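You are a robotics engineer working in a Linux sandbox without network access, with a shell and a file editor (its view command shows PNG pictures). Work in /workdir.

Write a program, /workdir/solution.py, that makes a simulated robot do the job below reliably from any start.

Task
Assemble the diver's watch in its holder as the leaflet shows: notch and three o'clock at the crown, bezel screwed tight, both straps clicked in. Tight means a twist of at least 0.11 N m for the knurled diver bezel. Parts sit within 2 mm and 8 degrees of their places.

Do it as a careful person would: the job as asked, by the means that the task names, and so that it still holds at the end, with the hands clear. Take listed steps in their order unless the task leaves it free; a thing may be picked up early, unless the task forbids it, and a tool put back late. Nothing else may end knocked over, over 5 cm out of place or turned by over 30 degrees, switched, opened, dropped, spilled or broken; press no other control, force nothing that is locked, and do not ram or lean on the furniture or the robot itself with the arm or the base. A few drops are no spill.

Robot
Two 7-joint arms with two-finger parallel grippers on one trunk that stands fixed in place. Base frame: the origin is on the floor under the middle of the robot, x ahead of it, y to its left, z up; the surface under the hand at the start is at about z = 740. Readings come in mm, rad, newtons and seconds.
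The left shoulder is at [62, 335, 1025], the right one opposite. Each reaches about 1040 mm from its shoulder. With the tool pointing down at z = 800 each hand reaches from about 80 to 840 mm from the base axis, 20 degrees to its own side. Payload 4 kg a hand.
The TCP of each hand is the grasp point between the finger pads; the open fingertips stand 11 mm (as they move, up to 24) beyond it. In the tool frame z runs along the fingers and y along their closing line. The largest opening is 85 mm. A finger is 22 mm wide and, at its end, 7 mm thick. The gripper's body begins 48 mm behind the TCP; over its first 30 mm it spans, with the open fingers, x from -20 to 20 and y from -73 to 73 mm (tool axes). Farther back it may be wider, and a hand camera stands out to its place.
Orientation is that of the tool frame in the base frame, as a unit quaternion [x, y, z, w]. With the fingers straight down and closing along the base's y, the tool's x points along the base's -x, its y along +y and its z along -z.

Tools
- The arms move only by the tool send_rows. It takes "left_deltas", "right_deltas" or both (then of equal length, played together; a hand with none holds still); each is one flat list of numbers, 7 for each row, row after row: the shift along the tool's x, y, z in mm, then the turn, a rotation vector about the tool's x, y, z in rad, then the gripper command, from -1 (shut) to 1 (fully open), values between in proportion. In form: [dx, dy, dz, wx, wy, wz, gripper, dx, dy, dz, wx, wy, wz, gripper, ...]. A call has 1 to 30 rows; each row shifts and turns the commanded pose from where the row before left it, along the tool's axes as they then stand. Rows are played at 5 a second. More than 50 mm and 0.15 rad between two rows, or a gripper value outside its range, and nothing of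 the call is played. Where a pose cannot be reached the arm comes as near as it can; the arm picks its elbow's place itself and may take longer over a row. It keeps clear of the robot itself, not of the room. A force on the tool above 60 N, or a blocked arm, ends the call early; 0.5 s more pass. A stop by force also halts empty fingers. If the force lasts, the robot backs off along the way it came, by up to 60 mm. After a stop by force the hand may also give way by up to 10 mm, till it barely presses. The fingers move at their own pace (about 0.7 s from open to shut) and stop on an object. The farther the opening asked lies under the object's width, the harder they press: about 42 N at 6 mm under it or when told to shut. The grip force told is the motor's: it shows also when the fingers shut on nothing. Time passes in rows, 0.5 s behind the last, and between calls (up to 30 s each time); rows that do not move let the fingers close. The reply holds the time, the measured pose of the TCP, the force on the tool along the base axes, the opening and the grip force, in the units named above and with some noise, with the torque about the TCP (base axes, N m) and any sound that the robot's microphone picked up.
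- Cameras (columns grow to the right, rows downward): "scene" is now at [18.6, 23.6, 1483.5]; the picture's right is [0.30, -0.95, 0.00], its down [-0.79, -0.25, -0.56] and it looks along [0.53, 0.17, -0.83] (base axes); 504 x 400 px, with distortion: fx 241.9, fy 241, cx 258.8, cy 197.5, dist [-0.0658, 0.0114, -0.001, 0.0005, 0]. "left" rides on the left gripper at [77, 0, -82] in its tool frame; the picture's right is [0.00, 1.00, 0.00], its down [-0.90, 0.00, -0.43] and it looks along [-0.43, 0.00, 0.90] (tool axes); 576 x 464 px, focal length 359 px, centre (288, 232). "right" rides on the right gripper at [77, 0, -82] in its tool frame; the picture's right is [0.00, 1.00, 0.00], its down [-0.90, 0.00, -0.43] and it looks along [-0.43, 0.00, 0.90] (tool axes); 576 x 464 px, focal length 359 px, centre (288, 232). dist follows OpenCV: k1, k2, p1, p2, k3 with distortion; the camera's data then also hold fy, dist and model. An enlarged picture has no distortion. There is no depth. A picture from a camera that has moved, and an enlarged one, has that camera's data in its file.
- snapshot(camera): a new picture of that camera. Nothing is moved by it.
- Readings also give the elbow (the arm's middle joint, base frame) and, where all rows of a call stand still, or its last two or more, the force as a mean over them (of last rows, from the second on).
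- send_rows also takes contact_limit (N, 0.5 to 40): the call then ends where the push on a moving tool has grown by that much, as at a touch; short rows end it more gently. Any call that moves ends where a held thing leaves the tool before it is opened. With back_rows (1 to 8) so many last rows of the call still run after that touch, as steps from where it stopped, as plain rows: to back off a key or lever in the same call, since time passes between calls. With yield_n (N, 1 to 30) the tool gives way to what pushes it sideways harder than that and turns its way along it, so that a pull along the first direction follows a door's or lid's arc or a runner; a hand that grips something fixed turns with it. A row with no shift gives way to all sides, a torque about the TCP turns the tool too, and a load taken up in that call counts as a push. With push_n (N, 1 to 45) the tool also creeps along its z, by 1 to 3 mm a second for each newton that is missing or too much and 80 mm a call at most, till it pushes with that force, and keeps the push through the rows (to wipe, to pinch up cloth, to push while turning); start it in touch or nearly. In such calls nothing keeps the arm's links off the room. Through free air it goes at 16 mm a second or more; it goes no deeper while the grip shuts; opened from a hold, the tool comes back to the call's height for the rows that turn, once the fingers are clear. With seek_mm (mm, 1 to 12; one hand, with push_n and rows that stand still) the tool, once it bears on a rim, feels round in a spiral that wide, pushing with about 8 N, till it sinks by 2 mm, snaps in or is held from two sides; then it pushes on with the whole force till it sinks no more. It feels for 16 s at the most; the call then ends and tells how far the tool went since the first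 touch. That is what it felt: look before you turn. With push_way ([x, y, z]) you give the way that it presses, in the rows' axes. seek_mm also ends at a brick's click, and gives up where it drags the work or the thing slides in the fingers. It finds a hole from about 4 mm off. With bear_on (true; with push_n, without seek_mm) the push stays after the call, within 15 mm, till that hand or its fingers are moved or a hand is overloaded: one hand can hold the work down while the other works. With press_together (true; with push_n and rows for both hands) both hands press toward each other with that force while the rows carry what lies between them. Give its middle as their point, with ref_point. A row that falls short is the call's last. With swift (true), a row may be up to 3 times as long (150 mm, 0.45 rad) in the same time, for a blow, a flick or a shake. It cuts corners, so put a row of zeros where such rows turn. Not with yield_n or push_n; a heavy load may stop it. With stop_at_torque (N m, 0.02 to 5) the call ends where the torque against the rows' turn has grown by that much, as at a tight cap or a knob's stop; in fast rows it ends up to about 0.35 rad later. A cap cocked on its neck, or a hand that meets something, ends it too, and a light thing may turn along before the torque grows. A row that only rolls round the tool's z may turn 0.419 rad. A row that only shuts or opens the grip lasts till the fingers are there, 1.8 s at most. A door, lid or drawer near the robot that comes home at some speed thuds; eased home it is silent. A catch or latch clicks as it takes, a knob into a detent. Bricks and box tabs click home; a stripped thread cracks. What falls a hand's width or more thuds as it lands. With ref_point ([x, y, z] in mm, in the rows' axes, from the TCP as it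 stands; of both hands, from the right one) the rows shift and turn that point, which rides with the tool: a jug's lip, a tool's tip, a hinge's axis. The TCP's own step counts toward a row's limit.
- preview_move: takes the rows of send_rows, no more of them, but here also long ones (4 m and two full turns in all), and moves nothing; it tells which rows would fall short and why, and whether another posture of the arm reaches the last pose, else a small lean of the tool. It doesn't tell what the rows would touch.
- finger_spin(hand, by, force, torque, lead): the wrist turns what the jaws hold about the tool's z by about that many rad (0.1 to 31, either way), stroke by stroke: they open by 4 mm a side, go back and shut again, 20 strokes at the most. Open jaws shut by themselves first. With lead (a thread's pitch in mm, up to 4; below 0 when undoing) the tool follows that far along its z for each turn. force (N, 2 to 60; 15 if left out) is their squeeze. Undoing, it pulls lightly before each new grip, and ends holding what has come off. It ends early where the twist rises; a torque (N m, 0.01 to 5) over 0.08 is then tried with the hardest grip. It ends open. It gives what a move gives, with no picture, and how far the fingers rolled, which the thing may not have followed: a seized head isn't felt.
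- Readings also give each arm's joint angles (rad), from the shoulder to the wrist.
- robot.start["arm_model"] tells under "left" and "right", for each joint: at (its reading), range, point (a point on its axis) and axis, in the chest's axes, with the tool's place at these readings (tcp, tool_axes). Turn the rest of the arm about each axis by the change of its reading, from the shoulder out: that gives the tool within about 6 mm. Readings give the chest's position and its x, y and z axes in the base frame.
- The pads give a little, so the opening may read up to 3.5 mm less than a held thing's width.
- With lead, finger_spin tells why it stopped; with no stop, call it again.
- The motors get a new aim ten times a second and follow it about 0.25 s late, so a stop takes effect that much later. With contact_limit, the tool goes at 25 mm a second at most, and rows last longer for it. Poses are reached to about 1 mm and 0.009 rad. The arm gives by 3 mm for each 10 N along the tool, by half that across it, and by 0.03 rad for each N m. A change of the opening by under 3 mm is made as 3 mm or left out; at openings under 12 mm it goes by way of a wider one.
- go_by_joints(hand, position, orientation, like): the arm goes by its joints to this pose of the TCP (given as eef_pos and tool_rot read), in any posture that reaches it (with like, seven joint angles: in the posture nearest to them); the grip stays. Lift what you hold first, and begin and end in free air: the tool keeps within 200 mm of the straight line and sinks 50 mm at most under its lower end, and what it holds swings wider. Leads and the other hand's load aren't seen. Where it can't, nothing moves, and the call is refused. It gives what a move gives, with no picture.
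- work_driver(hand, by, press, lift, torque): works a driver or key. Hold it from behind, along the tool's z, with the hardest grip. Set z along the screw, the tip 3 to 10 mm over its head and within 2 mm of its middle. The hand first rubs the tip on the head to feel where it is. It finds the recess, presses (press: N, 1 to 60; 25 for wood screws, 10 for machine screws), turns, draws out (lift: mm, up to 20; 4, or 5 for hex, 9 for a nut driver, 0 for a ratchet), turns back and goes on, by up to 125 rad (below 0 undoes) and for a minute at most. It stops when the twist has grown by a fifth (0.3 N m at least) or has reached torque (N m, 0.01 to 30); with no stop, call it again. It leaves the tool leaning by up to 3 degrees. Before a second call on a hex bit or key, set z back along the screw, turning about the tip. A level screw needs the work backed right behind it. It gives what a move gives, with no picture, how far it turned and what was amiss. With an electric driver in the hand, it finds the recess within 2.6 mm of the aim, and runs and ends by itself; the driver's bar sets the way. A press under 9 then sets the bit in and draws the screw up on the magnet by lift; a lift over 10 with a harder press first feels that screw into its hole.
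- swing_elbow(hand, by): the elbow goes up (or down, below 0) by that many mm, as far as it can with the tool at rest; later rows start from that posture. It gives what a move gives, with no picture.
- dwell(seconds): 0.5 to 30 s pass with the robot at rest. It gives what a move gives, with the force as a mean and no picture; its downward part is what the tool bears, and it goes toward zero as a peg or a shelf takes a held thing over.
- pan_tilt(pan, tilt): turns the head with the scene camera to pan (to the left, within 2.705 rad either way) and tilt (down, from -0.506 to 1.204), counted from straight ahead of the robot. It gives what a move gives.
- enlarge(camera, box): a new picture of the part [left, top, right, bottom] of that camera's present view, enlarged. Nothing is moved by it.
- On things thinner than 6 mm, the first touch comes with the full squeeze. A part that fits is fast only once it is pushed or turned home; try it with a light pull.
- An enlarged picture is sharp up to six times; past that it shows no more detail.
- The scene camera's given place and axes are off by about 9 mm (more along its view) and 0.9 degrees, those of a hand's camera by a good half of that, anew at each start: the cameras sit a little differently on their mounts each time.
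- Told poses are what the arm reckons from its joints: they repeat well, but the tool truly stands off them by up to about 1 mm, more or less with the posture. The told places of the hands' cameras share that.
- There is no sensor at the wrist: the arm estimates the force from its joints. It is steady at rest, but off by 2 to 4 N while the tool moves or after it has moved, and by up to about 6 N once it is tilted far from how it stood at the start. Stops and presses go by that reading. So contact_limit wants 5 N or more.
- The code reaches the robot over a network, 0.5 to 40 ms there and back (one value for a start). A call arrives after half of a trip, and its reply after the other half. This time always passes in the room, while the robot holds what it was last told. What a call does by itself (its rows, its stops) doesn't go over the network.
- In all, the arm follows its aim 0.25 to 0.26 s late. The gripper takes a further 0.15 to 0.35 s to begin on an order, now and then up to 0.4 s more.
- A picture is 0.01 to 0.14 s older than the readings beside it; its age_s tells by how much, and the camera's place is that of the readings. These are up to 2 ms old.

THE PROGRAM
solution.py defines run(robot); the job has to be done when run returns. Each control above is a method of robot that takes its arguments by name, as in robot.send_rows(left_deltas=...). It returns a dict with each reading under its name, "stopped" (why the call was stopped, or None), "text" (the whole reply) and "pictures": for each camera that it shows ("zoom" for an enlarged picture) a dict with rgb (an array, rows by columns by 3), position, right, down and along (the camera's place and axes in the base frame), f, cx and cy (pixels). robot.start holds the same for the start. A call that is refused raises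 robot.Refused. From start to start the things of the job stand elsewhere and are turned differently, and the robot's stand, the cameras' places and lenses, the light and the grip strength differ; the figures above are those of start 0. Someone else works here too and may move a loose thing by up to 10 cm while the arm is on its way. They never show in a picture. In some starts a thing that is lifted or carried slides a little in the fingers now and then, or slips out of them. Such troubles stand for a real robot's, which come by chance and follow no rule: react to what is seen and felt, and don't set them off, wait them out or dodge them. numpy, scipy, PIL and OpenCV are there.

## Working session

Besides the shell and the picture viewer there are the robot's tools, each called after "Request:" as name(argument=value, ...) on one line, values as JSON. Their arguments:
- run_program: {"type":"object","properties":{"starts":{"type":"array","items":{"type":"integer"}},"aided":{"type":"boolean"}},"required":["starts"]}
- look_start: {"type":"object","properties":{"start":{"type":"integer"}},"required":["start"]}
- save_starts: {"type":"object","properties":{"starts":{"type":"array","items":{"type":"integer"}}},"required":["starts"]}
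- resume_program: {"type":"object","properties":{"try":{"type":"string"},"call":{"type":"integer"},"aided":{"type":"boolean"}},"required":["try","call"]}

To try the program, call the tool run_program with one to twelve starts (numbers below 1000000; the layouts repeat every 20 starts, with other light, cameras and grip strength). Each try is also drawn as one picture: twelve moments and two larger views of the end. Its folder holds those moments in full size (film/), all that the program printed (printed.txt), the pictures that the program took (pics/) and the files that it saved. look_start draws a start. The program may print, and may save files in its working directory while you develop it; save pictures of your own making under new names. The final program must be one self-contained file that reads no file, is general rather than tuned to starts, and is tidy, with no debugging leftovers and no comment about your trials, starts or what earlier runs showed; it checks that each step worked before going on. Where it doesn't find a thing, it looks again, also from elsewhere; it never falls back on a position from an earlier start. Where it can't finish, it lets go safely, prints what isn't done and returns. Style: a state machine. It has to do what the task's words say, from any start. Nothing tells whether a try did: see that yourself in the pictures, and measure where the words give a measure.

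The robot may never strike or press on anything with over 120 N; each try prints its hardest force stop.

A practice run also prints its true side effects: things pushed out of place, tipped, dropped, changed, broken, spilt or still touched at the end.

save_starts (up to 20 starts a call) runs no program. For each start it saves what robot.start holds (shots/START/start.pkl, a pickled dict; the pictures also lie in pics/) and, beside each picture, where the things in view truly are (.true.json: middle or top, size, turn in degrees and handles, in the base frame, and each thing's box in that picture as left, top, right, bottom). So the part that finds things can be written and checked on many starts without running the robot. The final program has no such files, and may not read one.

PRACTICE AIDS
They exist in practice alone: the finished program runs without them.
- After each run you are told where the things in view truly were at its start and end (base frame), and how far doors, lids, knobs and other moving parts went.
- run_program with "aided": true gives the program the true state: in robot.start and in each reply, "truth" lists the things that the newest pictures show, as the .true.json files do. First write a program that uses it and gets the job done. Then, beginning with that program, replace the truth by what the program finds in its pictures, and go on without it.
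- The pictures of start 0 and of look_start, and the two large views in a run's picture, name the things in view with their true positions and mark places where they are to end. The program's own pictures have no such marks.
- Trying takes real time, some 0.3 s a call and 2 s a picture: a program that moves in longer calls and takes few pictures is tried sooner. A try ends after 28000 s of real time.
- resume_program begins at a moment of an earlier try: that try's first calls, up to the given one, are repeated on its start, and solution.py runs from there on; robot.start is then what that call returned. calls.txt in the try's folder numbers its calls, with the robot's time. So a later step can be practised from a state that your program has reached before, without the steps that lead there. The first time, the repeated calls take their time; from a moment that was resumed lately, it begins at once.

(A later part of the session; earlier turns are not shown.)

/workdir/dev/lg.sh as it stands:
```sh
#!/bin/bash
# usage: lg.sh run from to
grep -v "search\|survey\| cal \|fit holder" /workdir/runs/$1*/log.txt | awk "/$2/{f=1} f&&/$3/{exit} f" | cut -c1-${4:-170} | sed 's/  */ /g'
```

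Request:
resume_program(try="038_start0", call=104, aided=true)

```text
start 0: the program crashed; ended at 215 s after 15 calls; force stops 0; side effects: pw spacer is still touched; picture: runs/040_start0/film.png
truly, at the start (base frame, mm): steel diver case middle [610.0, 238.0, 765.0], turned -101.0 degrees; notched casing ring middle [586.0, 318.0, 761.0], turned -101.0 degrees; blue dial movement middle [518.0, 255.0, 763.0], turned -101.0 degrees; stemmed diver crown middle [607.0, 64.0, 763.0], turned -99.0 degrees; orange dial ring middle [478.0, 338.0, 760.0], turned -101.0 degrees; knurled diver bezel middle [595.0, -12.0, 763.0], turned -99.0 degrees; short diver strap middle [470.0, 81.0, 762.0], turned -99.0 degrees; long diver strap middle [456.0, 10.0, 761.0], turned -99.0 degrees; case parts board middle [530.0, 290.0, 750.0], turned -101.0 degrees; strap parts board middle [507.0, 38.0, 752.0], turned -99.0 degrees; clock battery middle [407.0, -227.0, 761.0], turned -90.0 degrees; blue dial pan middle [570.0, -330.0, 760.0], turned -90.0 degrees; rubber shaft washer middle [407.0, -305.0, 760.0], turned -90.0 degrees; dial rest middle [570.0, -330.0, 746.0], turned -90.0 degrees; leaflet middle [833.0, 199.0, 873.0], turned -95.0 degrees; washer board middle [407.0, -315.0, 750.0], turned -90.0 degrees
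truly, at the end (base frame, mm): steel diver case middle [521.0, 155.0, 770.0], turned -91.0 degrees; notched casing ring middle [453.0, 32.0, 863.0], turned -11.0 degrees; blue dial movement middle [518.0, 255.0, 763.0], turned -101.0 degrees; stemmed diver crown middle [607.0, 64.0, 763.0], turned -99.0 degrees; thick diver crystal middle [430.0, 272.0, 761.0], turned -101.0 degrees; knurled diver bezel middle [595.0, -12.0, 763.0], turned -99.0 degrees; short diver strap middle [470.0, 81.0, 762.0], turned -99.0 degrees; long diver strap middle [456.0, 10.0, 761.0], turned -99.0 degrees; strap parts board middle [507.0, 38.0, 752.0], turned -99.0 degrees; blue dial pan middle [570.0, -330.0, 760.0], turned -90.0 degrees; dial rest middle [570.0, -330.0, 746.0], turned -90.0 degrees; case parts board middle [530.0, 290.0, 750.0], turned -101.0 degrees; brass shaft washer middle [407.0, -360.0, 760.0], turned -90.0 degrees; rubber shaft washer middle [407.0, -305.0, 760.0], turned -90.0 degrees; clock battery middle [407.0, -227.0, 761.0], turned -90.0 degrees; knurled shaft nut middle [407.0, -415.0, 762.0], turned -90.0 degrees
Traceback (most recent call last):
  File "solution.py", line 1744, in run
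    j.find(); j.pick(); j.turn_over()
                        ~~~~~~~~~~~^^
  File "solution.py", line 1711, in g
    try: return f(self)
                ~^^^^^^
  File "solution.py", line 1361, in turn_over
    arm.cross_to(giving)
    ~~~~~~~~~~~~^^^^^^^^
  File "solution.py", line 831, in cross_to
    self.move(leg)
    ~~~~~~~~~^^^^^
  File "solution.py", line 825, in move
    raise Trouble(stopped)
<run_path>.Trouble: stopped in row 9 (left hand): the arm was blocked (upper arm on something outside); the commanded pose is now the measured one
```

```bash
cd /workdir; dev/lg.sh 040 "^TURN" "^PICK bezel" 240
```

```text
TURN_OVER casing ring call 115 t 206 cpu 1 w 37.7/19.8 
 ! 116 send_rows ["left joints allow a turn about the tool's z of: [2.094, -5.585]"]
 . 116 left tips [585.96 317.63 786.13] z [ 0. -0. -1.] off 0.4 F [ 0.9 0.3 -1.7] w 37.7 19.7 [-0.042, 0.77, -0.103, 1.536, 0.093, 0.838, 1.663]
 T notched casing ring [586.0, 318.0, 787.0] -101.0 0 [784.0, 789.0]
 ! 117 send_rows ["left joints allow a turn about the tool's z of: [3.316, -4.538]"]
 . 117 left tips [518.02 188.44 829.23] z [-0. -0. -1.] off 0.7 F [ 0.5 -0.5 0.1] w 37.7 20.5 [0.393, 0.616, 0.152, 1.677, -0.12, 0.859, 0.689]
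 T notched casing ring [518.0, 189.0, 830.0] -50.0 1 [827.0, 832.0]
 ! 118 send_rows ["left joints allow a turn about the tool's z of: [4.538, -3.316]"]
 . 118 left tips [449.47 59.9 872.13] z [-0.01 0. -1. ] off 0.9 F [0.8 1.4 0.2] w 37.7 20.0 [0.869, 0.562, 0.408, 1.649, -0.26, 0.988, -0.367]
 T notched casing ring [449.0, 60.0, 873.0] 0.0 1 [870.0, 876.0]
 ! 119 send_rows ["left joints allow a turn about the tool's z of: [4.363, -4.363]", 'the left upper arm leant on something, up to 56 N', 'hardest press of base, trunk or arm so far: 45 N', 'stops so far: 1', 'stopped in row 9 (left ha
 . 119 left tips [453.61 30.83 862.1 ] z [ 0.18 -0.65 -0.74] off 5.3 F [ 1.6 7.1 -3.9] w 37.7 20.0 [-0.368, 0.717, -0.881, 2.157, -0.984, 0.106, 1.028]
 elbow [312.0, 435.1, 1345.0] [449.5 45.4 878.7] [-0.368, 0.717, -0.881, 2.157, -0.984, 0.106, 1.028]
 T notched casing ring [453.0, 32.0, 863.0] -11.0 43 [843.0, 882.0]
 TROUBLE Trouble('stopped in row 9 (left hand): the arm was blocked (upper arm on something outside); the commanded pose is now the measured one')
```

```bash
cd /workdir; ls; wc -l src/*; cat dev/build.sh; cat src/a_geometry.py src/b_things.py
```

```text
__pycache__
dev
pics
runs
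shots
solution.py
src
start0
  199 src/a_geometry.py
  148 src/b_things.py
  361 src/c_vision.py
  210 src/d_arm.py
  687 src/e_job.py
  132 src/z_debug.py
 1737 total
#!/bin/bash
cd /workdir
if [ "$1" = final ]; then cat src/[a-e]_*.py > solution.py; else cat src/[a-e]_*.py src/z_debug.py > solution.py; [ -n "$1" ] && echo "$1" >> solution.py; fi
python3 -m py_compile solution.py && wc -l solution.py
"""Assemble the diver's watch in its holder, with the left arm and its hand camera.

Lengths are in mm and angles in degrees. A part's own frame has its origin under
the part, x towards the crown, y towards twelve o'clock and z up.
"""
import itertools
import math
from collections import Counter
from dataclasses import dataclass, field, replace
from enum import Enum, auto

import cv2
import numpy as np
from scipy.ndimage import gaussian_filter1d
from scipy.optimize import least_squares
from scipy.spatial.transform import Rotation

UP = np.array([0.0, 0.0, 1.0])
TABLE_Z = 740.0


# ---------------------------------------------------------------- geometry

def turn(x=0.0, y=0.0, z=0.0):
    return Rotation.from_rotvec([x, y, z], degrees=True).as_matrix()


def wrap(angle, period=360.0):
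    return (angle + period / 2) % period - period / 2


def unit(vectors):
    return vectors / (np.linalg.norm(vectors, axis=-1, keepdims=True) + 1e-12)


class Pose:
    """A position p and axes R. Calling it carries points out of its frame."""

    def __init__(self, p=(0, 0, 0), R=np.eye(3)):
        self.p = np.array(p, float)
        self.R = R

    def __call__(self, points):
        return np.asarray(points, float) @ self.R.T + self.p

    def __mul__(self, other):
        return Pose(self(other.p), self.R @ other.R)

    def inverse(self):
        return Pose(-self.p @ self.R, self.R.T)

    def local(self, points):
        return (np.asarray(points, float) - self.p) @ self.R

    def changed(self, by):
        """Shifted along and turned about its own axes by six numbers."""
        return self * Pose(by[:3], turn(*by[3:]))

    def shifted(self, by):
        return Pose(self.p + by, self.R)

    def facing(self, yaw):
        return self.changed([0, 0, 0, 0, 0, yaw - self.yaw])

    def level(self):
        return Pose(self.p, turn(z=self.yaw))

    @property
    def yaw(self):
        return math.degrees(math.atan2(self.R[1, 0], self.R[0, 0]))

    @property
    def tilt(self):
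        return math.degrees(math.acos(min(1.0, abs(self.R[2, 2]))))


class Tube:
    """A ring or disc that stands along z, or lies along x."""

    def __init__(self, inner, outer, low, high, at=(0, 0), lying=False):
        self.inner, self.outer, self.low, self.high = inner, outer, low, high
        self.frame = Pose((0, *at), turn(y=90)) if lying else Pose((*at, 0))
        self.lying = lying

    def contains(self, points):
        q = self.frame.local(points)
        r = np.hypot(q[..., 0], q[..., 1])
        return ((r < self.outer - 0.03) & (r > self.inner + 0.03 if self.inner else True)
                & (q[..., 2] > self.low + 0.03) & (q[..., 2] < self.high - 0.03))

    def edges(self, eye, gap):
        points, tangents = [], []
        for r in {self.inner, self.outer} - {0}:
            a = np.linspace(0, 2 * np.pi, max(12, round(2 * np.pi * r / gap)), endpoint=False)
            for z in {self.low, self.high}:
                points.append(np.c_[r * np.cos(a), r * np.sin(a), np.full_like(a, z)])
                tangents.append(np.c_[-np.sin(a), np.cos(a), 0 * a])
        e = self.frame.local(eye)
        if math.hypot(*e[:2]) > 2 * self.outer:
            z = np.arange(self.low + gap / 2, self.high, gap)
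            for side in (-1, 1):
                a = math.atan2(e[1], e[0]) + side * math.acos(self.outer / math.hypot(*e[:2]))
                points.append(np.outer(z, UP) + [self.outer * math.cos(a), self.outer * math.sin(a), 0])
                tangents.append(np.tile(UP, (len(z), 1)))
        return self.frame(np.vstack(points)), np.vstack(tangents) @ self.frame.R.T

    def face(self, gap):
        """Points spread over the top."""
        x, y = grid(-self.outer, self.outer, -self.outer, self.outer, gap)
        r = np.hypot(x, y)
        return self.frame(np.c_[x, y, np.full_like(x, self.high)][(r >= self.inner) & (r <= self.outer)])


class Prism:
    """An upright solid on a convex outline that runs anticlockwise."""

    def __init__(self, outline, low, high):
        self.corners, self.low, self.high = np.array(outline, float), low, high
        self.sides = np.roll(self.corners, -1, axis=0) - self.corners
        self.outward = unit(self.sides[:, ::-1] * [1, -1])

    def outside_by(self, points):
        x, y = np.ascontiguousarray(points[..., 0]), np.ascontiguousarray(points[..., 1])
        return np.max([(x - cx) * nx + (y - cy) * ny for (cx, cy), (nx, ny) in zip(self.corners, self.outward)], axis=0)

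    def contains(self, points):
        z = points[..., 2]
        return (self.outside_by(points) < -0.03) & (z > self.low + 0.03) & (z < self.high - 0.03)

    def edges(self, eye, gap):
        points, tangents = [], []
        for corner, side in zip(self.corners, self.sides):
            n = round(np.linalg.norm(side) / gap)
            for z in {self.low, self.high}:
                points.append(np.r_[corner, z] + np.outer((np.arange(n) + 0.5) / max(n, 1), np.r_[side, 0]))
                tangents.append(np.tile(unit(np.r_[side, 0]), (n, 1)))
        return np.vstack(points), np.vstack(tangents)

    def face(self, gap):
        (x0, y0), (x1, y1) = self.corners.min(0), self.corners.max(0)
        x, y = grid(x0, x1, y0, y1, gap)
        points = np.c_[x, y, np.full_like(x, self.high)]
        return points[self.outside_by(points) <= 0]


def grid(x0, x1, y0, y1, gap):
    def middles(a, b):
        n = max(1, round((b - a) / gap))
        return a + (np.arange(n) + 0.5) * (b - a) / n
    return [g.ravel() for g in np.meshgrid(middles(x0, x1), middles(y0, y1))]


def box(x0, x1, y0, y1, low, high):
    return Prism([(x0, y0), (x1, y0), (x1, y1), (x0, y1)], low, high)


def line(start, end, z):
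    return Prism([start, end], z, z)


def band(y0, half0, y1, half1, low, high):
    """A piece of strap from y0 to y1, with its half widths there."""
    return Prism([(-half0, y0), (half0, y0), (half1, y1), (-half1, y1)], low, high)


def stripe(bearing, r0, r1, width, z):
    """A flat radial mark, its bearing counted clockwise from twelve o'clock."""
    corners = box(-width / 2, width / 2, r0, r1, z, z).corners
    return Prism(corners @ turn(z=-bearing)[:2, :2].T, z, z)


def corners(x, y):
    return [(x, y), (-x, y), (-x, -y), (x, -y)]


def faces(solids, gap):
    return np.vstack([solid.face(gap) for solid in solids])


class Relief:
    """How high the bodies, each (solids, pose), stand over every square millimetre round a point."""

    SPAN = 400

    def __init__(self, middle, bodies):
        self.corner = middle[:2] - self.SPAN
        self.heights = np.full((2 * self.SPAN, 2 * self.SPAN), TABLE_Z)
        for solids, pose in bodies:
            points = pose(faces(solids, 0.6))
            np.maximum.at(self.heights, self.cells(points), points[:, 2])

    def cells(self, points):
        cells = np.clip(points[..., :2] - self.corner, 0, 2 * self.SPAN - 1).astype(int)
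        return cells[..., 0], cells[..., 1]

    def under(self, points):
        return self.heights[self.cells(points)]


# ---------------------------------------------------------------- the things

@dataclass(eq=False)
class Thing:
    name: str
    solids: list
    top: float                                   # height of the face seen from above
    covers: tuple                                # half its extent along x and y
    plain: float                                 # score above which a match is taken seriously
    tints: list                                  # (colour, where it is, where it is not)
    key: list = field(default_factory=list)      # edges that tell how a round thing is turned
    blank: list = field(default_factory=list)    # edges that are missing at its key
    leans: list = field(default_factory=list)    # how it may be rolled and pitched where it has fallen
    sure: float = 0.25                           # share of its edges that a true fit meets at the least
    round: bool = False
    clear: bool = False

    @property
    def reach(self):
        return max(self.covers)

    @property
    def height(self):
        return max(solid.high for solid in self.solids)

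    def doubt(self, across, up, tilt, yaw):
        """Doubts for a fit. A turn that leaves the thing looking the same is not fitted."""
        lying = all(getattr(solid, "lying", False) for solid in self.solids)
        return across, across, up, 0.01 if lying else tilt, tilt, 0.01 if self.round and not self.key else yaw


def flat_ring(inner, outer, z):
    return [Tube(inner, outer, z, z)]


def tipped(tilt, ways):
    return [(tilt * math.cos(way), tilt * math.sin(way)) for way in np.arange(ways) * 2 * np.pi / ways]


ROUND_LEANS = tipped(12, 6) + tipped(24, 12) + tipped(36, 12)
STRAP_LEANS = [(0, -28), (0, 28), *itertools.product((-8, 8), (-20, 0, 20))]

RAILS = [box(-5.9, 5.9, 36, 97, -24, 1.6), box(-5.9, 5.9, -122, -36, -24, 1.6)]
PINS = corners(19.4, 18.95)
SCREWS = corners(29.5, 29.5)
HOLDER = Thing(
    "holder",
    [box(-22.25, 22.25, -22.25, 22.25, -18.2, -0.2), box(-35.75, 35.75, -35.75, 35.75, -24, -17.8), *RAILS,
     *[Tube(0, radius, low, high, at) for at in PINS for radius, low, high in ((3, 0, 4.8), (1.5, 6.2, 6.2))],
     *[Tube(0, radius, z, z, at) for at in SCREWS for radius, z in ((3.65, -16.5), (2.65, -15.7))]],
    top=2, covers=(38, 60), plain=0.14, sure=0.25,
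    tints=[("pale", [RAILS[0]], [box(13, 19, 42, 97, 2, 2), box(-19, -13, 42, 97, 2, 2), box(-15, 15, 103, 122, 2, 2)]),
           ("pale", [RAILS[1]], [box(13, 19, -122, -42, 2, 2), box(-19, -13, -122, -42, 2, 2)])])

CASE = Thing(
    "case",
    [Tube(19.45, 20.6, 1.8, 10.55), Tube(20.15, 21.2, 6.7, 11.3), Tube(19.8, 23.4, 1.7, 6.7), Tube(0, 19.9, 0, 1.8),
     *[box(x - 1.27, x + 1.27, y - 6.1, y + 6.1, 1.3, 6.4) for x, y in corners(13.84, 23.1)],
     box(-12.7, 12.7, 20, 28.8, 1, 1.85), box(-12.7, 12.7, -28.8, -20, 1, 1.85)],
    top=8, covers=(26, 32), plain=0.28, leans=tipped(16, 8),
    tints=[("pale", flat_ring(0, 22, 8), [box(27, 32, -20, 20, 8, 8), box(-32, -27, -20, 20, 8, 8)])])

RING = Thing(
    "casing ring", [Tube(15.1, 19, 0, 5.25)],
    top=5.25, covers=(21, 21), plain=0.35, leans=ROUND_LEANS, round=True,
    tints=[("pale", flat_ring(15.6, 18.5, 5.25), flat_ring(0, 10, 5.25) + flat_ring(22, 25, 5.25))],
    key=[line((14.8, y), (18.7, y), 5.25) for y in (-3.35, 3.35)],
    blank=[line((x, -2.5), (x, 2.5), 5.25) for x in (15, 18.9)])

MOVEMENT = Thing(
    "movement", [Tube(0, 19, 4.7, 5.5), Tube(0, 14.5, 0, 4.7)],
    top=5.5, covers=(21, 21), plain=0.22, leans=ROUND_LEANS, round=True,
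    tints=[("blue", flat_ring(0, 18.5, 5.5), flat_ring(20.5, 23, 5.5))],
    key=[Prism([(0, 13.7), (1.75, 16.85), (-1.75, 16.85)], 5.5, 5.5),
         *[stripe(30 * hour, 14.55, 16.85, 0.62, 5.5) for hour in range(1, 12)]],
    blank=[stripe(0, 15.2, 16.6, 0.62, 5.5)])

CROWN = Thing(
    "crown", [Tube(0, radius, x0, x1, (0, 4.4), lying=True)
              for radius, x0, x1 in ((4.25, 4.6, 9.7), (3.35, 9.2, 10.9), (0.65, -10.4, 5))],
    top=5, covers=(12, 6), plain=0.1, leans=[(0, -13), (0, 15), (0, 30)], sure=0.22,
    tints=[("pale", [box(5, 10.3, -3.5, 3.5, 6, 6)],
            [box(13, 16, -7, 7, 5, 5), box(3, 13, 6.5, 9, 5, 5), box(3, 13, -9, -6.5, 5, 5)]),
           ("pale", [box(-10, 4, -0.3, 0.3, 5, 5)],
            [box(-10, 2.5, 2, 4, 5, 5), box(-10, 2.5, -4, -2, 5, 5), box(-17, -13, -2, 2, 5, 5)])])

DIAL_RING = Thing(
    "dial ring", [Tube(17.1, 18.95, 0, 2)],
    top=2, covers=(21, 21), plain=0.25, leans=ROUND_LEANS, round=True,
    tints=[("orange", flat_ring(17.3, 18.8, 2), flat_ring(12, 15, 2) + flat_ring(21, 24, 2))])

CRYSTAL = Thing(
    "crystal", [Tube(0, 19.1, 0.25, 2.65), Tube(0, 18.45, 3.3, 3.3)],
    top=3.3, covers=(21, 21), plain=0.45, leans=ROUND_LEANS, round=True, clear=True, tints=[])

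BEZEL = Thing(
    "bezel", [Tube(17.85, 22.75, 6.2, 7.3), Tube(21.5, 23.45, 0, 5.7), Tube(21, 22.6, 5.2, 6.7)],
    top=7.3, covers=(25, 25), plain=0.3, leans=ROUND_LEANS, round=True,
    tints=[("blue", flat_ring(18.3, 22.3, 7.3), flat_ring(0, 16, 7.3) + flat_ring(25, 28, 7.3))])

SHORT_STRAP = Thing(
    "short strap", [band(-44, 12.05, 29.5, 10, 0, 3.4), box(-11, 11, 9.9, 16.9, 0, 4.3)],
    top=3.4, covers=(14, 47), plain=0.3, leans=STRAP_LEANS,
    tints=[("blue", [band(-43, 11, 29, 9.3, 3.4, 3.4)],
            [box(14, 18, -44, 30, 3.4, 3.4), box(-18, -14, -44, 30, 3.4, 3.4),
             box(-12, 12, -60, -46, 3.4, 3.4), box(-12, 12, 32, 46, 3.4, 3.4)])])

LONG_STRAP = Thing(
    "long strap", [Prism([(-4, -56.75), (4, -56.75), (10, -44.75), (12, 56.75), (-12, 56.75), (-10, -44.75)], 0, 3.4)],
    top=3.4, covers=(14, 59), plain=0.33, leans=STRAP_LEANS,
    tints=[("blue", [band(-44, 9.3, 56, 11, 3.4, 3.4), band(-56, 3.5, -44, 9.3, 3.4, 3.4)],
            [box(14, 18, -57, 57, 3.4, 3.4), box(-18, -14, -57, 57, 3.4, 3.4),
             box(-12, 12, -66, -59, 3.4, 3.4), box(-12, 12, 59, 66, 3.4, 3.4)])])


# The two boards that the parts come on: where on its board each part lies, and the stand under it.
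BOARD = [box(-75, 75, -135, 135, -19, -10)]
BOARDS = [
    {CASE: ((36, 88), [Tube(0, 17, -10, 0)]),
     RING: ((-38, 50), [Tube(0, 18, -10, 0), Tube(0, 14.5, 0, 2)]),
     MOVEMENT: ((36, -5), [Tube(0, 11, -10, 0)]),
     DIAL_RING: ((-38, -60), [stripe(bearing, -18.2, 18.2, 5, 1) for bearing in (-45, 45)]),
     CRYSTAL: ((36, -95), [Tube(0, 14, -10, 0)])},
    {CROWN: ((-42, 95), [box(-6, -2, -4, 4, -10, 6), box(4, 10, -3, 3, -10, 0)]),
     BEZEL: ((36, 95), [Tube(0, 22, -10, 0), Tube(0, 17, 0, 2)]),
     SHORT_STRAP: ((-36, -42.5), [box(-7, 7, y - 3, y + 3, -10, 0) for y in (-37, 0)]),
     LONG_STRAP: ((36, -45), [box(-7, 7, y - 3, y + 3, -10, 0) for y in (-38, 38)])}]


def tip_length(width):
    """How far the fingertips stand beyond the TCP at an opening."""
    return 57.15 * math.sqrt(1 - (width / 114.3 - 0.096) ** 2) - 33.1


def finger_ends(width, room=0.0):
    """Points in the last bit of both fingers, in the tool frame, and on their way to opening by more room."""
    x, y = grid(-12, 12, width / 2, (width + room) / 2 + 8, 1.5)
    return np.vstack([np.c_[x, side * y, np.full_like(x, tip_length(width) - back)] for side in (-1, 1) for back in (0, 6, 12, 20)])


def fingers(width):
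    """Both fingers in the tool frame, a little oversize: they hide what is behind them."""
    inner, tip = width / 2 - 0.3, tip_length(width) + 1.2
    return [solid for side in (-1, 1) for solid in (
        box(-11.6, 11.6, *sorted((side * inner, side * (inner + 8.5))), -80, tip),
        box(-15, 15, *sorted((side * (inner + 5), side * (inner + 35))), -80, tip - 30))]
```

```bash
cd /workdir; cat src/c_vision.py
```

```text
# ---------------------------------------------------------------- vision

SIGHT_STEPS = np.r_[0.25, 0.6, 1, 1.5, 2, 3, 4, 5, 6.5, 8:20:2, 20:72:4]


def ramp(values, low, high):
    return np.clip((values - low) / (high - low), 0, 1)


def structure(image, blur):
    """The squared colour gradient at each pixel: xx, xy and yy."""
    image = cv2.GaussianBlur(image.astype(np.float32), (0, 0), blur)
    gx, gy = (cv2.Sobel(image, cv2.CV_32F, dx, 1 - dx, scale=0.125) for dx in (1, 0))
    return np.dstack([(gx * gx).sum(2), (gx * gy).sum(2), (gy * gy).sum(2)])


class Camera:
    """Where the camera sits on the hand, and how it shows white."""

    def __init__(self, mount):
        self.mount = mount
        self.white = np.ones(3, np.float32)


class View:
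    """A picture, with the pose and the opening of the hand that took it."""

    def __init__(self, camera, picture, tool, width):
        self.camera, self.tool, self.width = camera, tool, width
        self.rgb, self.f = picture["rgb"], picture["f"]
        self.centre = np.array([picture["cx"], picture["cy"]]) - 0.5
        self.structure = structure(self.rgb, 1.1)

    @property
    def eye(self):
        return self.tool * self.camera.mount

    def project(self, points, eye=None):
        q = (eye or self.eye).local(points)
        return self.centre + self.f * q[..., :2] / q[..., 2:]

    def shows(self, points, blockers):
        """Which points are in the picture, hidden by neither the fingers nor a (thing, pose)."""
        pixels = self.project(points)
        shown = ((pixels > 2) & (pixels < np.array(self.rgb.shape[1::-1]) - 3)).all(1)
        return shown & in_sight(points, self.eye.p, [(fingers(self.width), self.tool)]
                                + [(thing.solids, pose) for thing, pose in blockers if not thing.clear])

    def edges(self, thing, pose, gap, others=()):
        points, tangents = outline(thing.solids + thing.key, pose, self.eye.p, gap)
        shown = self.shows(points, [(thing, pose), *others])
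        shown &= in_sight(points, self.eye.p, [(thing.solids, pose)]) if thing.clear else True
        return points[shown], tangents[shown]


def outline(solids, pose, eye, gap):
    points, tangents = zip(*(solid.edges(pose.local(eye), gap) for solid in solids))
    return pose(np.vstack(points)), np.vstack(tangents) @ pose.R.T


def in_sight(points, eye, bodies):
    rays = points[:, None] + unit(eye - points)[:, None] * SIGHT_STEPS[:, None]
    free = np.ones(len(points), bool)
    for solids, pose in bodies:
        local = pose.local(rays)
        for solid in solids:
            free &= ~solid.contains(local).any(1)
    return free


class Plan:
    """Views from one place, redrawn on a level plane as maps of edges and colours."""

    def __init__(self, views, middle, span, pixel):
        self.eye, self.middle, self.pixel = views[0].eye.p, np.array(middle, float), pixel
        self.size = int(2 * span / pixel)
        corner = self.middle - np.array([1, 1, 0]) * (self.size - 1) * pixel / 2
        image = np.zeros((self.size, self.size, 3), np.uint8)
        seen = np.zeros((self.size, self.size), np.uint8)
        square = np.float32([[0, 0], [1, 0], [1, 1], [0, 1]]) * 20 + self.size / 2
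        for view in views:
            pixels = view.project(corner + np.c_[square * pixel, np.zeros(4)])
            warp = cv2.getPerspectiveTransform(np.float32(pixels), square)
            shrink = np.linalg.norm(pixels[1] - pixels[0]) / 20
            smooth = cv2.GaussianBlur(view.rgb, (0, 0), 0.4 * shrink)
            inside = cv2.warpPerspective(np.ones(smooth.shape[:2], np.uint8), warp, seen.shape, flags=cv2.INTER_NEAREST)
            drawn = cv2.warpPerspective(smooth, warp, seen.shape, borderMode=cv2.BORDER_REPLICATE)
            image[inside > 0] = drawn[inside > 0]
            seen |= inside
        seen = cv2.erode(seen, np.ones((5, 5), np.uint8))
        xx, xy, yy = cv2.split(structure(image, 0.7))
        self.image = image = cv2.GaussianBlur(image.astype(np.float32), (0, 0), 0.7) / views[0].camera.white
        r, g, b = cv2.split(image)
        brightest, dimmest = image.max(2), image.min(2)
        self.maps = {
            "edge": np.dstack([xx - yy, 2 * xy]) * (seen / (xx + yy + 30))[..., None],
            "blue": ramp((b - np.maximum(r, g)) / (b + 10), 0.1, 0.28),
            "orange": ramp((r - g) / (r + 10), 0.28, 0.4),
            "pale": ramp(dimmest / (brightest + 1), 0.55, 0.75) * ramp(dimmest, 70, 120)}

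    def match(self, thing, attitudes, cell, view=None):
        """For each attitude, a thing's score at each cell. With a view, it is drawn as that view sees it."""
        cells = round(self.size * self.pixel / cell)
        cell = self.size * self.pixel / cells
        maps = {name: cv2.GaussianBlur(cv2.resize(self.maps[name], (cells, cells), interpolation=cv2.INTER_AREA), (0, 0), 0.6)
                for name in ["edge"] + [tint[0] for tint in thing.tints]}
        tints = [(colour, [faces(solids, max(0.8, cell * 0.7)) for solids in areas]) for colour, *areas in thing.tints]

        def spots(points):
            return (on_level(self.eye, points, self.middle[2]) if view else points)[:, :2] - self.middle[:2]

        def correlate(name, points, weights):
            xy = spots(points) / cell
            half = int(np.abs(xy).max()) + 2
            kernel = splat(xy + half, weights, 2 * half + 1)
            padded = cv2.copyMakeBorder(maps[name], half, half, half, half, cv2.BORDER_CONSTANT)
            return cv2.matchTemplate(padded, kernel, cv2.TM_CCORR)

        for attitude in attitudes:
            pose = Pose(self.middle, attitude) * Pose(-UP * thing.top)
            if view:
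                points, tangents = view.edges(thing, pose, cell)
            else:
                points, tangents = outline(thing.solids, pose, self.middle + UP * 1e4, cell)
                upper = points[:, 2] > self.middle[2] - 6
                points, tangents = points[upper], tangents[upper]
            if len(points) < 10:
                yield np.zeros((cells, cells))
                continue
            along = spots(points + tangents) - spots(points)
            angle = 2 * np.arctan2(along[:, 1], along[:, 0])
            score = np.maximum(correlate("edge", points, -np.c_[np.cos(angle), np.sin(angle)] / len(points)), 0)
            for colour, areas in tints:
                areas = [pose(area)[view.shows(pose(area), [])] if view else pose(area) for area in areas]
                weights = np.concatenate([np.full(len(area), sign / (len(area) + 1)) for area, sign in zip(areas, (1, -1))])
                score *= ramp(correlate(colour, np.vstack(areas), weights[:, None]), -0.1, 1) if len(areas[0]) else 0.5
            yield score

    def cells(self, scores):
        """The places of a map's cells."""
        along = ((np.arange(len(scores)) + 0.5) / len(scores) - 0.5) * self.size * self.pixel
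        return self.middle + np.dstack([*np.meshgrid(along, along), np.zeros_like(scores)])


def splat(xy, weights, size):
    """Spread weights at fractional positions over a square image."""
    image = np.zeros((size, size, weights.shape[1]), np.float32)
    low = np.floor(xy).astype(int)
    for step in ((0, 0), (0, 1), (1, 0), (1, 1)):
        share = (1 - np.abs(xy - low - step)).prod(1, keepdims=True)
        np.add.at(image, (low[:, 1] + step[1], low[:, 0] + step[0]), weights * share)
    return image


ACROSS = np.arange(-3.0, 3.01, 0.08)


def edge_profiles(view, pose, points, tangents):
    """Edges found across each model edge: how sure, at what offset, and how the offset goes with the pose."""
    pixels = view.project(points)
    normals = unit((view.project(points + 0.1 * tangents) - pixels)[:, ::-1] * [1, -1])
    scale = view.f / view.eye.local(points)[:, 2]
    spots = np.float32(pixels[:, None] + (normals * scale[:, None])[:, None] * ACROSS[:, None])
    xx, xy, yy = cv2.split(cv2.remap(view.structure, spots, None, cv2.INTER_LINEAR))
    nx, ny = normals[:, :1], normals[:, 1:]
    energy = np.maximum(xx * nx * nx + 2 * xy * nx * ny + yy * ny * ny, 0)
    strength = gaussian_filter1d(np.sqrt(energy), 0.8, axis=1)
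    before, after = np.roll(strength, 1, 1), np.roll(strength, -1, 1)
    peaks = (strength > before) & (strength >= after)
    peaks[:, [0, -1]] = False
    sure = peaks * (energy / (xx + yy + 1e-3)) ** 4 * energy / (energy + 16)
    offsets = ACROSS + 0.04 * peaks * (after - before) / np.maximum(2 * strength - before - after, 1e-6)
    local = pose.local(points)
    slopes = np.stack([((view.project(pose.changed(step)(local)) - pixels) * normals).sum(1) / scale / 0.01
                       for step in np.eye(6) * 0.01], axis=1)
    return sure, offsets, slopes


def fit(views, thing, pose, doubt, others=(), about=None):
    """Lay a thing's edges on those in the views. Returns its pose and the share of edges that were met.

    doubt says how far the given pose may be shifted and turned, in its own frame or in that of about.
    """
    doubt, start, moved, met = np.array(doubt, float), about or pose, np.zeros(6), 0.0
    frame, within = start, start.inverse() * pose
    for tries, stray in ((3000, 0.8), (300, 0.25), (1, 0.1)):
        found = [(view, *view.edges(thing, frame * within, 0.7, others)) for view in views]
        found = [edge_profiles(view, frame, points, tangents) for view, points, tangents in found if len(points)]
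        if sum(len(sure) for sure, _, _ in found) < 12:
            return pose, 0.0
        sure, offsets, slopes = (np.vstack(each) for each in zip(*found))
        slopes = slopes * doubt
        spread = np.linalg.cholesky(np.linalg.inv(np.eye(6) + slopes.T @ slopes / len(slopes) / stray ** 2))
        guesses = np.random.default_rng(0).normal(size=(tries, 6)) @ spread.T
        guesses[0] = 0
        soft = np.minimum(gaussian_filter1d(sure, 4, axis=1, mode="constant") * 10, 1)
        index = np.clip(np.rint((guesses @ slopes.T - ACROSS[0]) / 0.08).astype(int), 0, len(ACROSS) - 1)
        order = np.argsort(-soft[np.arange(len(sure)), index].sum(1))
        results = [settle(sure, offsets, slopes, guess, moved) for guess in [guesses[0], *guesses[order[:min(tries - 1, 10)]]]]
        met, step = max(results, key=lambda result: result[0] - 0.002 * ((result[1] + moved) ** 2).sum())
        moved = moved + step
        frame = start.changed(moved * doubt)
    return frame * within, met


def settle(sure, offsets, slopes, step, moved):
    """Draw a guess towards the nearest edges, looking ever more narrowly."""
    for width in (0.4, 0.3, 0.3, 0.2, 0.2, 0.15, 0.15, 0.15):
        pull = sure * np.exp(-0.5 * ((offsets - (slopes @ step)[:, None]) / width) ** 2)
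        total = pull.sum(1) + 1e-9
        weight = np.minimum(total, 1) / (3 * width) ** 2
        aim = (pull * offsets).sum(1) / total
        step = np.linalg.solve(slopes.T * weight @ slopes + np.eye(6), slopes.T @ (weight * aim) - moved)
    return pull.max(1).mean(), step


def fit_level(views, thing, pose, others):
    """Fit a thing that lies flat at a known height."""
    pose, met = fit(views, thing, pose.level(), thing.doubt(1, 1e-3, 1e-3, 2.5), others)
    return pose.level(), met


def find_near(views, thing, seat, way, others):
    """Fit a thing at its seat, unless it fits clearly better on its way there."""
    pose, met = fit(views, thing, seat, thing.doubt(0.6, 0.4, 1, 3), others)
    off, off_met = max((fit(views, thing, seat * Pose(np.multiply(way, by)), thing.doubt(1.5, 2, 6, 4), others)
                        for by in (1, 5, 9)), key=lambda result: result[1])
    return (off, off_met) if off_met > 1.25 * met else (pose, met)


def search(view, thing, top, span, attitudes):
    """For each attitude, where the middle of a thing's top matches best within span mm of a point, and the score."""
    plan = Plan([view], top, span + thing.reach + 8, 0.3)
    for scores in plan.match(thing, attitudes, max(0.45, thing.reach / 70), view):
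        cells = plan.cells(scores)
        scores[np.linalg.norm(cells - top, axis=2) > span] = 0
        yield cells.reshape(-1, 3)[scores.argmax()], scores.max()


def on_level(eye, points, z):
    """Where the lines of sight to points meet a height."""
    return eye + (points - eye) * (z - eye[2]) / (points[..., 2:] - eye[2])


def whiteness(view, holder):
    """The colour in which the camera shows the holder's pale rails."""
    points = holder(faces(RAILS, 2))
    columns, rows = np.rint(view.project(points[view.shows(points, [])])).astype(int).T
    colour = np.median(view.rgb[rows, columns], axis=0)
    return np.float32(colour / colour.mean())


def crossing(eyes, points):
    """Where the lines of sight from eyes to points meet, and by how much they miss."""
    across = [np.eye(3) - np.outer(d, d) for d in unit(np.array(points) - eyes)]
    point = np.linalg.solve(sum(across), sum(a @ eye for a, eye in zip(across, eyes)))
    return point, sum(np.linalg.norm(a @ (point - eye)) for a, eye in zip(across, eyes))


def locate(views, thing, guess, span, heights, leans, others):
    """Search the views at each height and lean, then fit the thing where the best lines of sight meet."""
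    yaws = guess.yaw + (np.zeros(1) if thing.round else np.arange(-15, 16, 3))
    attitudes = [turn(z=yaw) @ turn(*lean) for yaw in yaws for lean in leans]
    eyes, starts, fits = [view.eye.p for view in views], [], []
    for z in heights:
        searches = [search(view, thing, [*guess.p[:2], z + thing.top], span, attitudes) for view in views]
        for attitude, *found in zip(attitudes, *searches):
            tops, scores = zip(*found)
            top, miss = crossing(eyes, tops)
            if min(scores) > 0.3 * thing.plain and miss < 3 and abs(top[2] - thing.top - z) < 8:
                starts.append((-sum(scores), len(starts), Pose(top, attitude) * Pose(-UP * thing.top)))
    doubt = thing.doubt(1, 1.5, 3 if len(leans) == 1 else 6, 3)
    for _, _, pose in sorted(starts)[:min(len(leans), 4)]:
        fits.append(fit(views, replace(thing, key=[]), pose, doubt, others))
    pose, met = max(fits, key=lambda result: result[1], default=(guess, 0.0))
    if thing.key and met:
        return fit(views, thing, turned_to_key(views, thing, pose), thing.doubt(0.5, 0.5, 2, 3), others)
    return pose, met


def turned_to_key(views, thing, pose):
    """A round thing's pose, turned so that its key lies on the one in the views."""
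    yaws, scores = np.arange(-180, 180, 1.0), 0
    turns = Rotation.from_euler("z", yaws[:, None], degrees=True).as_matrix()
    for mark in thing.key + thing.blank:
        weight = 1 if mark in thing.key else -0.5
        points, tangents = (np.einsum("yij,nj->yni", turns, vectors).reshape(-1, 3) for vectors in mark.edges(UP, 0.6))
        for view in views:
            sure, offsets, _ = edge_profiles(view, pose, pose(points), tangents @ pose.R.T)
            scores += weight * (sure * np.exp(-0.5 * (offsets / 0.25) ** 2)).max(1).reshape(len(yaws), -1).sum(1)
    return pose.changed([0, 0, 0, 0, 0, yaws[np.argmax(scores)]])


def hole_is_ahead(view, case):
    """Seen from its +x side, a case shows the crown's hole either in its near outer wall or its far inner one."""
    along, z = np.meshgrid(np.arange(-8, 8.01, 0.1), np.arange(3.3, 5.6, 0.1))
    marked = []
    for radius, half in ((23.4, 2.6), (-19.45, 1.6)):
        wall = np.dstack([radius * np.cos(along / radius), radius * np.sin(along / radius), z])
        patch = cv2.remap(np.float32(view.rgb), np.float32(view.project(case(wall))), None, cv2.INTER_LINEAR)
        rough = np.abs(gaussian_filter1d(patch, 2.5, axis=1, order=2)).mean((0, 2)) + 0.03
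        marked.append(rough[np.abs(along[0]) < half].mean() / rough[np.abs(along[0]) > half + 1].mean())
    return marked[0] > marked[1]


def survey(views, things, middle, taken):
    """Likely places of each thing in a wide view, best first. taken lists (thing, pose) that are known."""
    plan, taken, places = Plan(views, middle, 370, 0.45), list(taken), {}
    for thing in things:
        count = 1 if thing.round else 48 if thing.reach < 20 else 90
        scores, yaws, all_yaws = np.float32(-1), 0, np.arange(count) * 360 / count
        for yaw, score in zip(all_yaws, plan.match(thing, [turn(z=yaw) for yaw in all_yaws], max(0.8, thing.reach / 28))):
            scores, yaws = np.maximum(scores, score), np.where(score > scores, yaw, yaws)
        cells = plan.cells(scores)
        for other, pose in taken:
            local = np.abs(pose.level().local(cells))
            (x, y), rounded = other.covers, other.round
            scores[np.hypot(local[..., 0], local[..., 1]) < x if rounded else (local[..., 0] < x) & (local[..., 1] < y)] = 0
        places[thing] = []
        while len(places[thing]) < 3 and scores.max() > 0.5 * thing.plain:
            best = np.unravel_index(scores.argmax(), scores.shape)
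            pose = Pose(cells[best] - UP * thing.top, turn(z=yaws[best]))
            if not places[thing] and scores.max() > thing.plain:
                taken.append((thing, pose))
            places[thing].append(pose)
            scores[np.linalg.norm(cells - cells[best], axis=2) < thing.reach] = 0
    return places


def board_under(places, board, z):
    """The pose of a board that brings the most stands under their parts, or None."""
    pairs = [(complex(*at), complex(*pose.p[:2])) for thing, (at, _) in board.items() for pose in places[thing][:1]]
    best, most = None, 1
    for (a, p), (b, q) in itertools.combinations(pairs, 2):
        spin = np.exp(1j * np.angle((q - p) / (b - a)))
        origin = (p + q - spin * (a + b)) / 2
        agree = sum(math.exp(-abs(origin + spin * at - seen) / 8) for at, seen in pairs)
        if agree > most:
            best, most = Pose([origin.real, origin.imag, z], turn(z=np.angle(spin, deg=True))), agree
    return best


def calibrate(camera, told, holder, sightings):
    """The camera's mount and the holder's pose that explain best where the holder showed in each view.

    Level views cannot tell the holder's height from the camera's, so the holder keeps its height.
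    """
    marks = np.array([(*at, 5) for at in PINS] + [(*at, -16) for at in SCREWS])
    doubt = np.array([6, 6, 6, 0.6, 0.6, 0.6, 30, 30, 0, 0, 0, 10])

    def misses(x):
        mount, points = told.changed((x * doubt)[:6]), holder.changed((x * doubt)[6:])(marks)
        return np.concatenate([(view.project(points, view.tool * mount) - view.project(seen(marks), eye)).ravel()
                               * eye.local(points)[:, 2].repeat(2) / view.f / 0.15
                               for view, eye, seen in sightings] + [x])

    best = least_squares(misses, np.zeros(12), bounds=(-4, 4), loss="soft_l1")
    camera.mount = told.changed((best.x * doubt)[:6])
    return holder.changed((best.x * doubt)[6:]), 0.15 * np.abs(best.fun[:-12]).mean()
```

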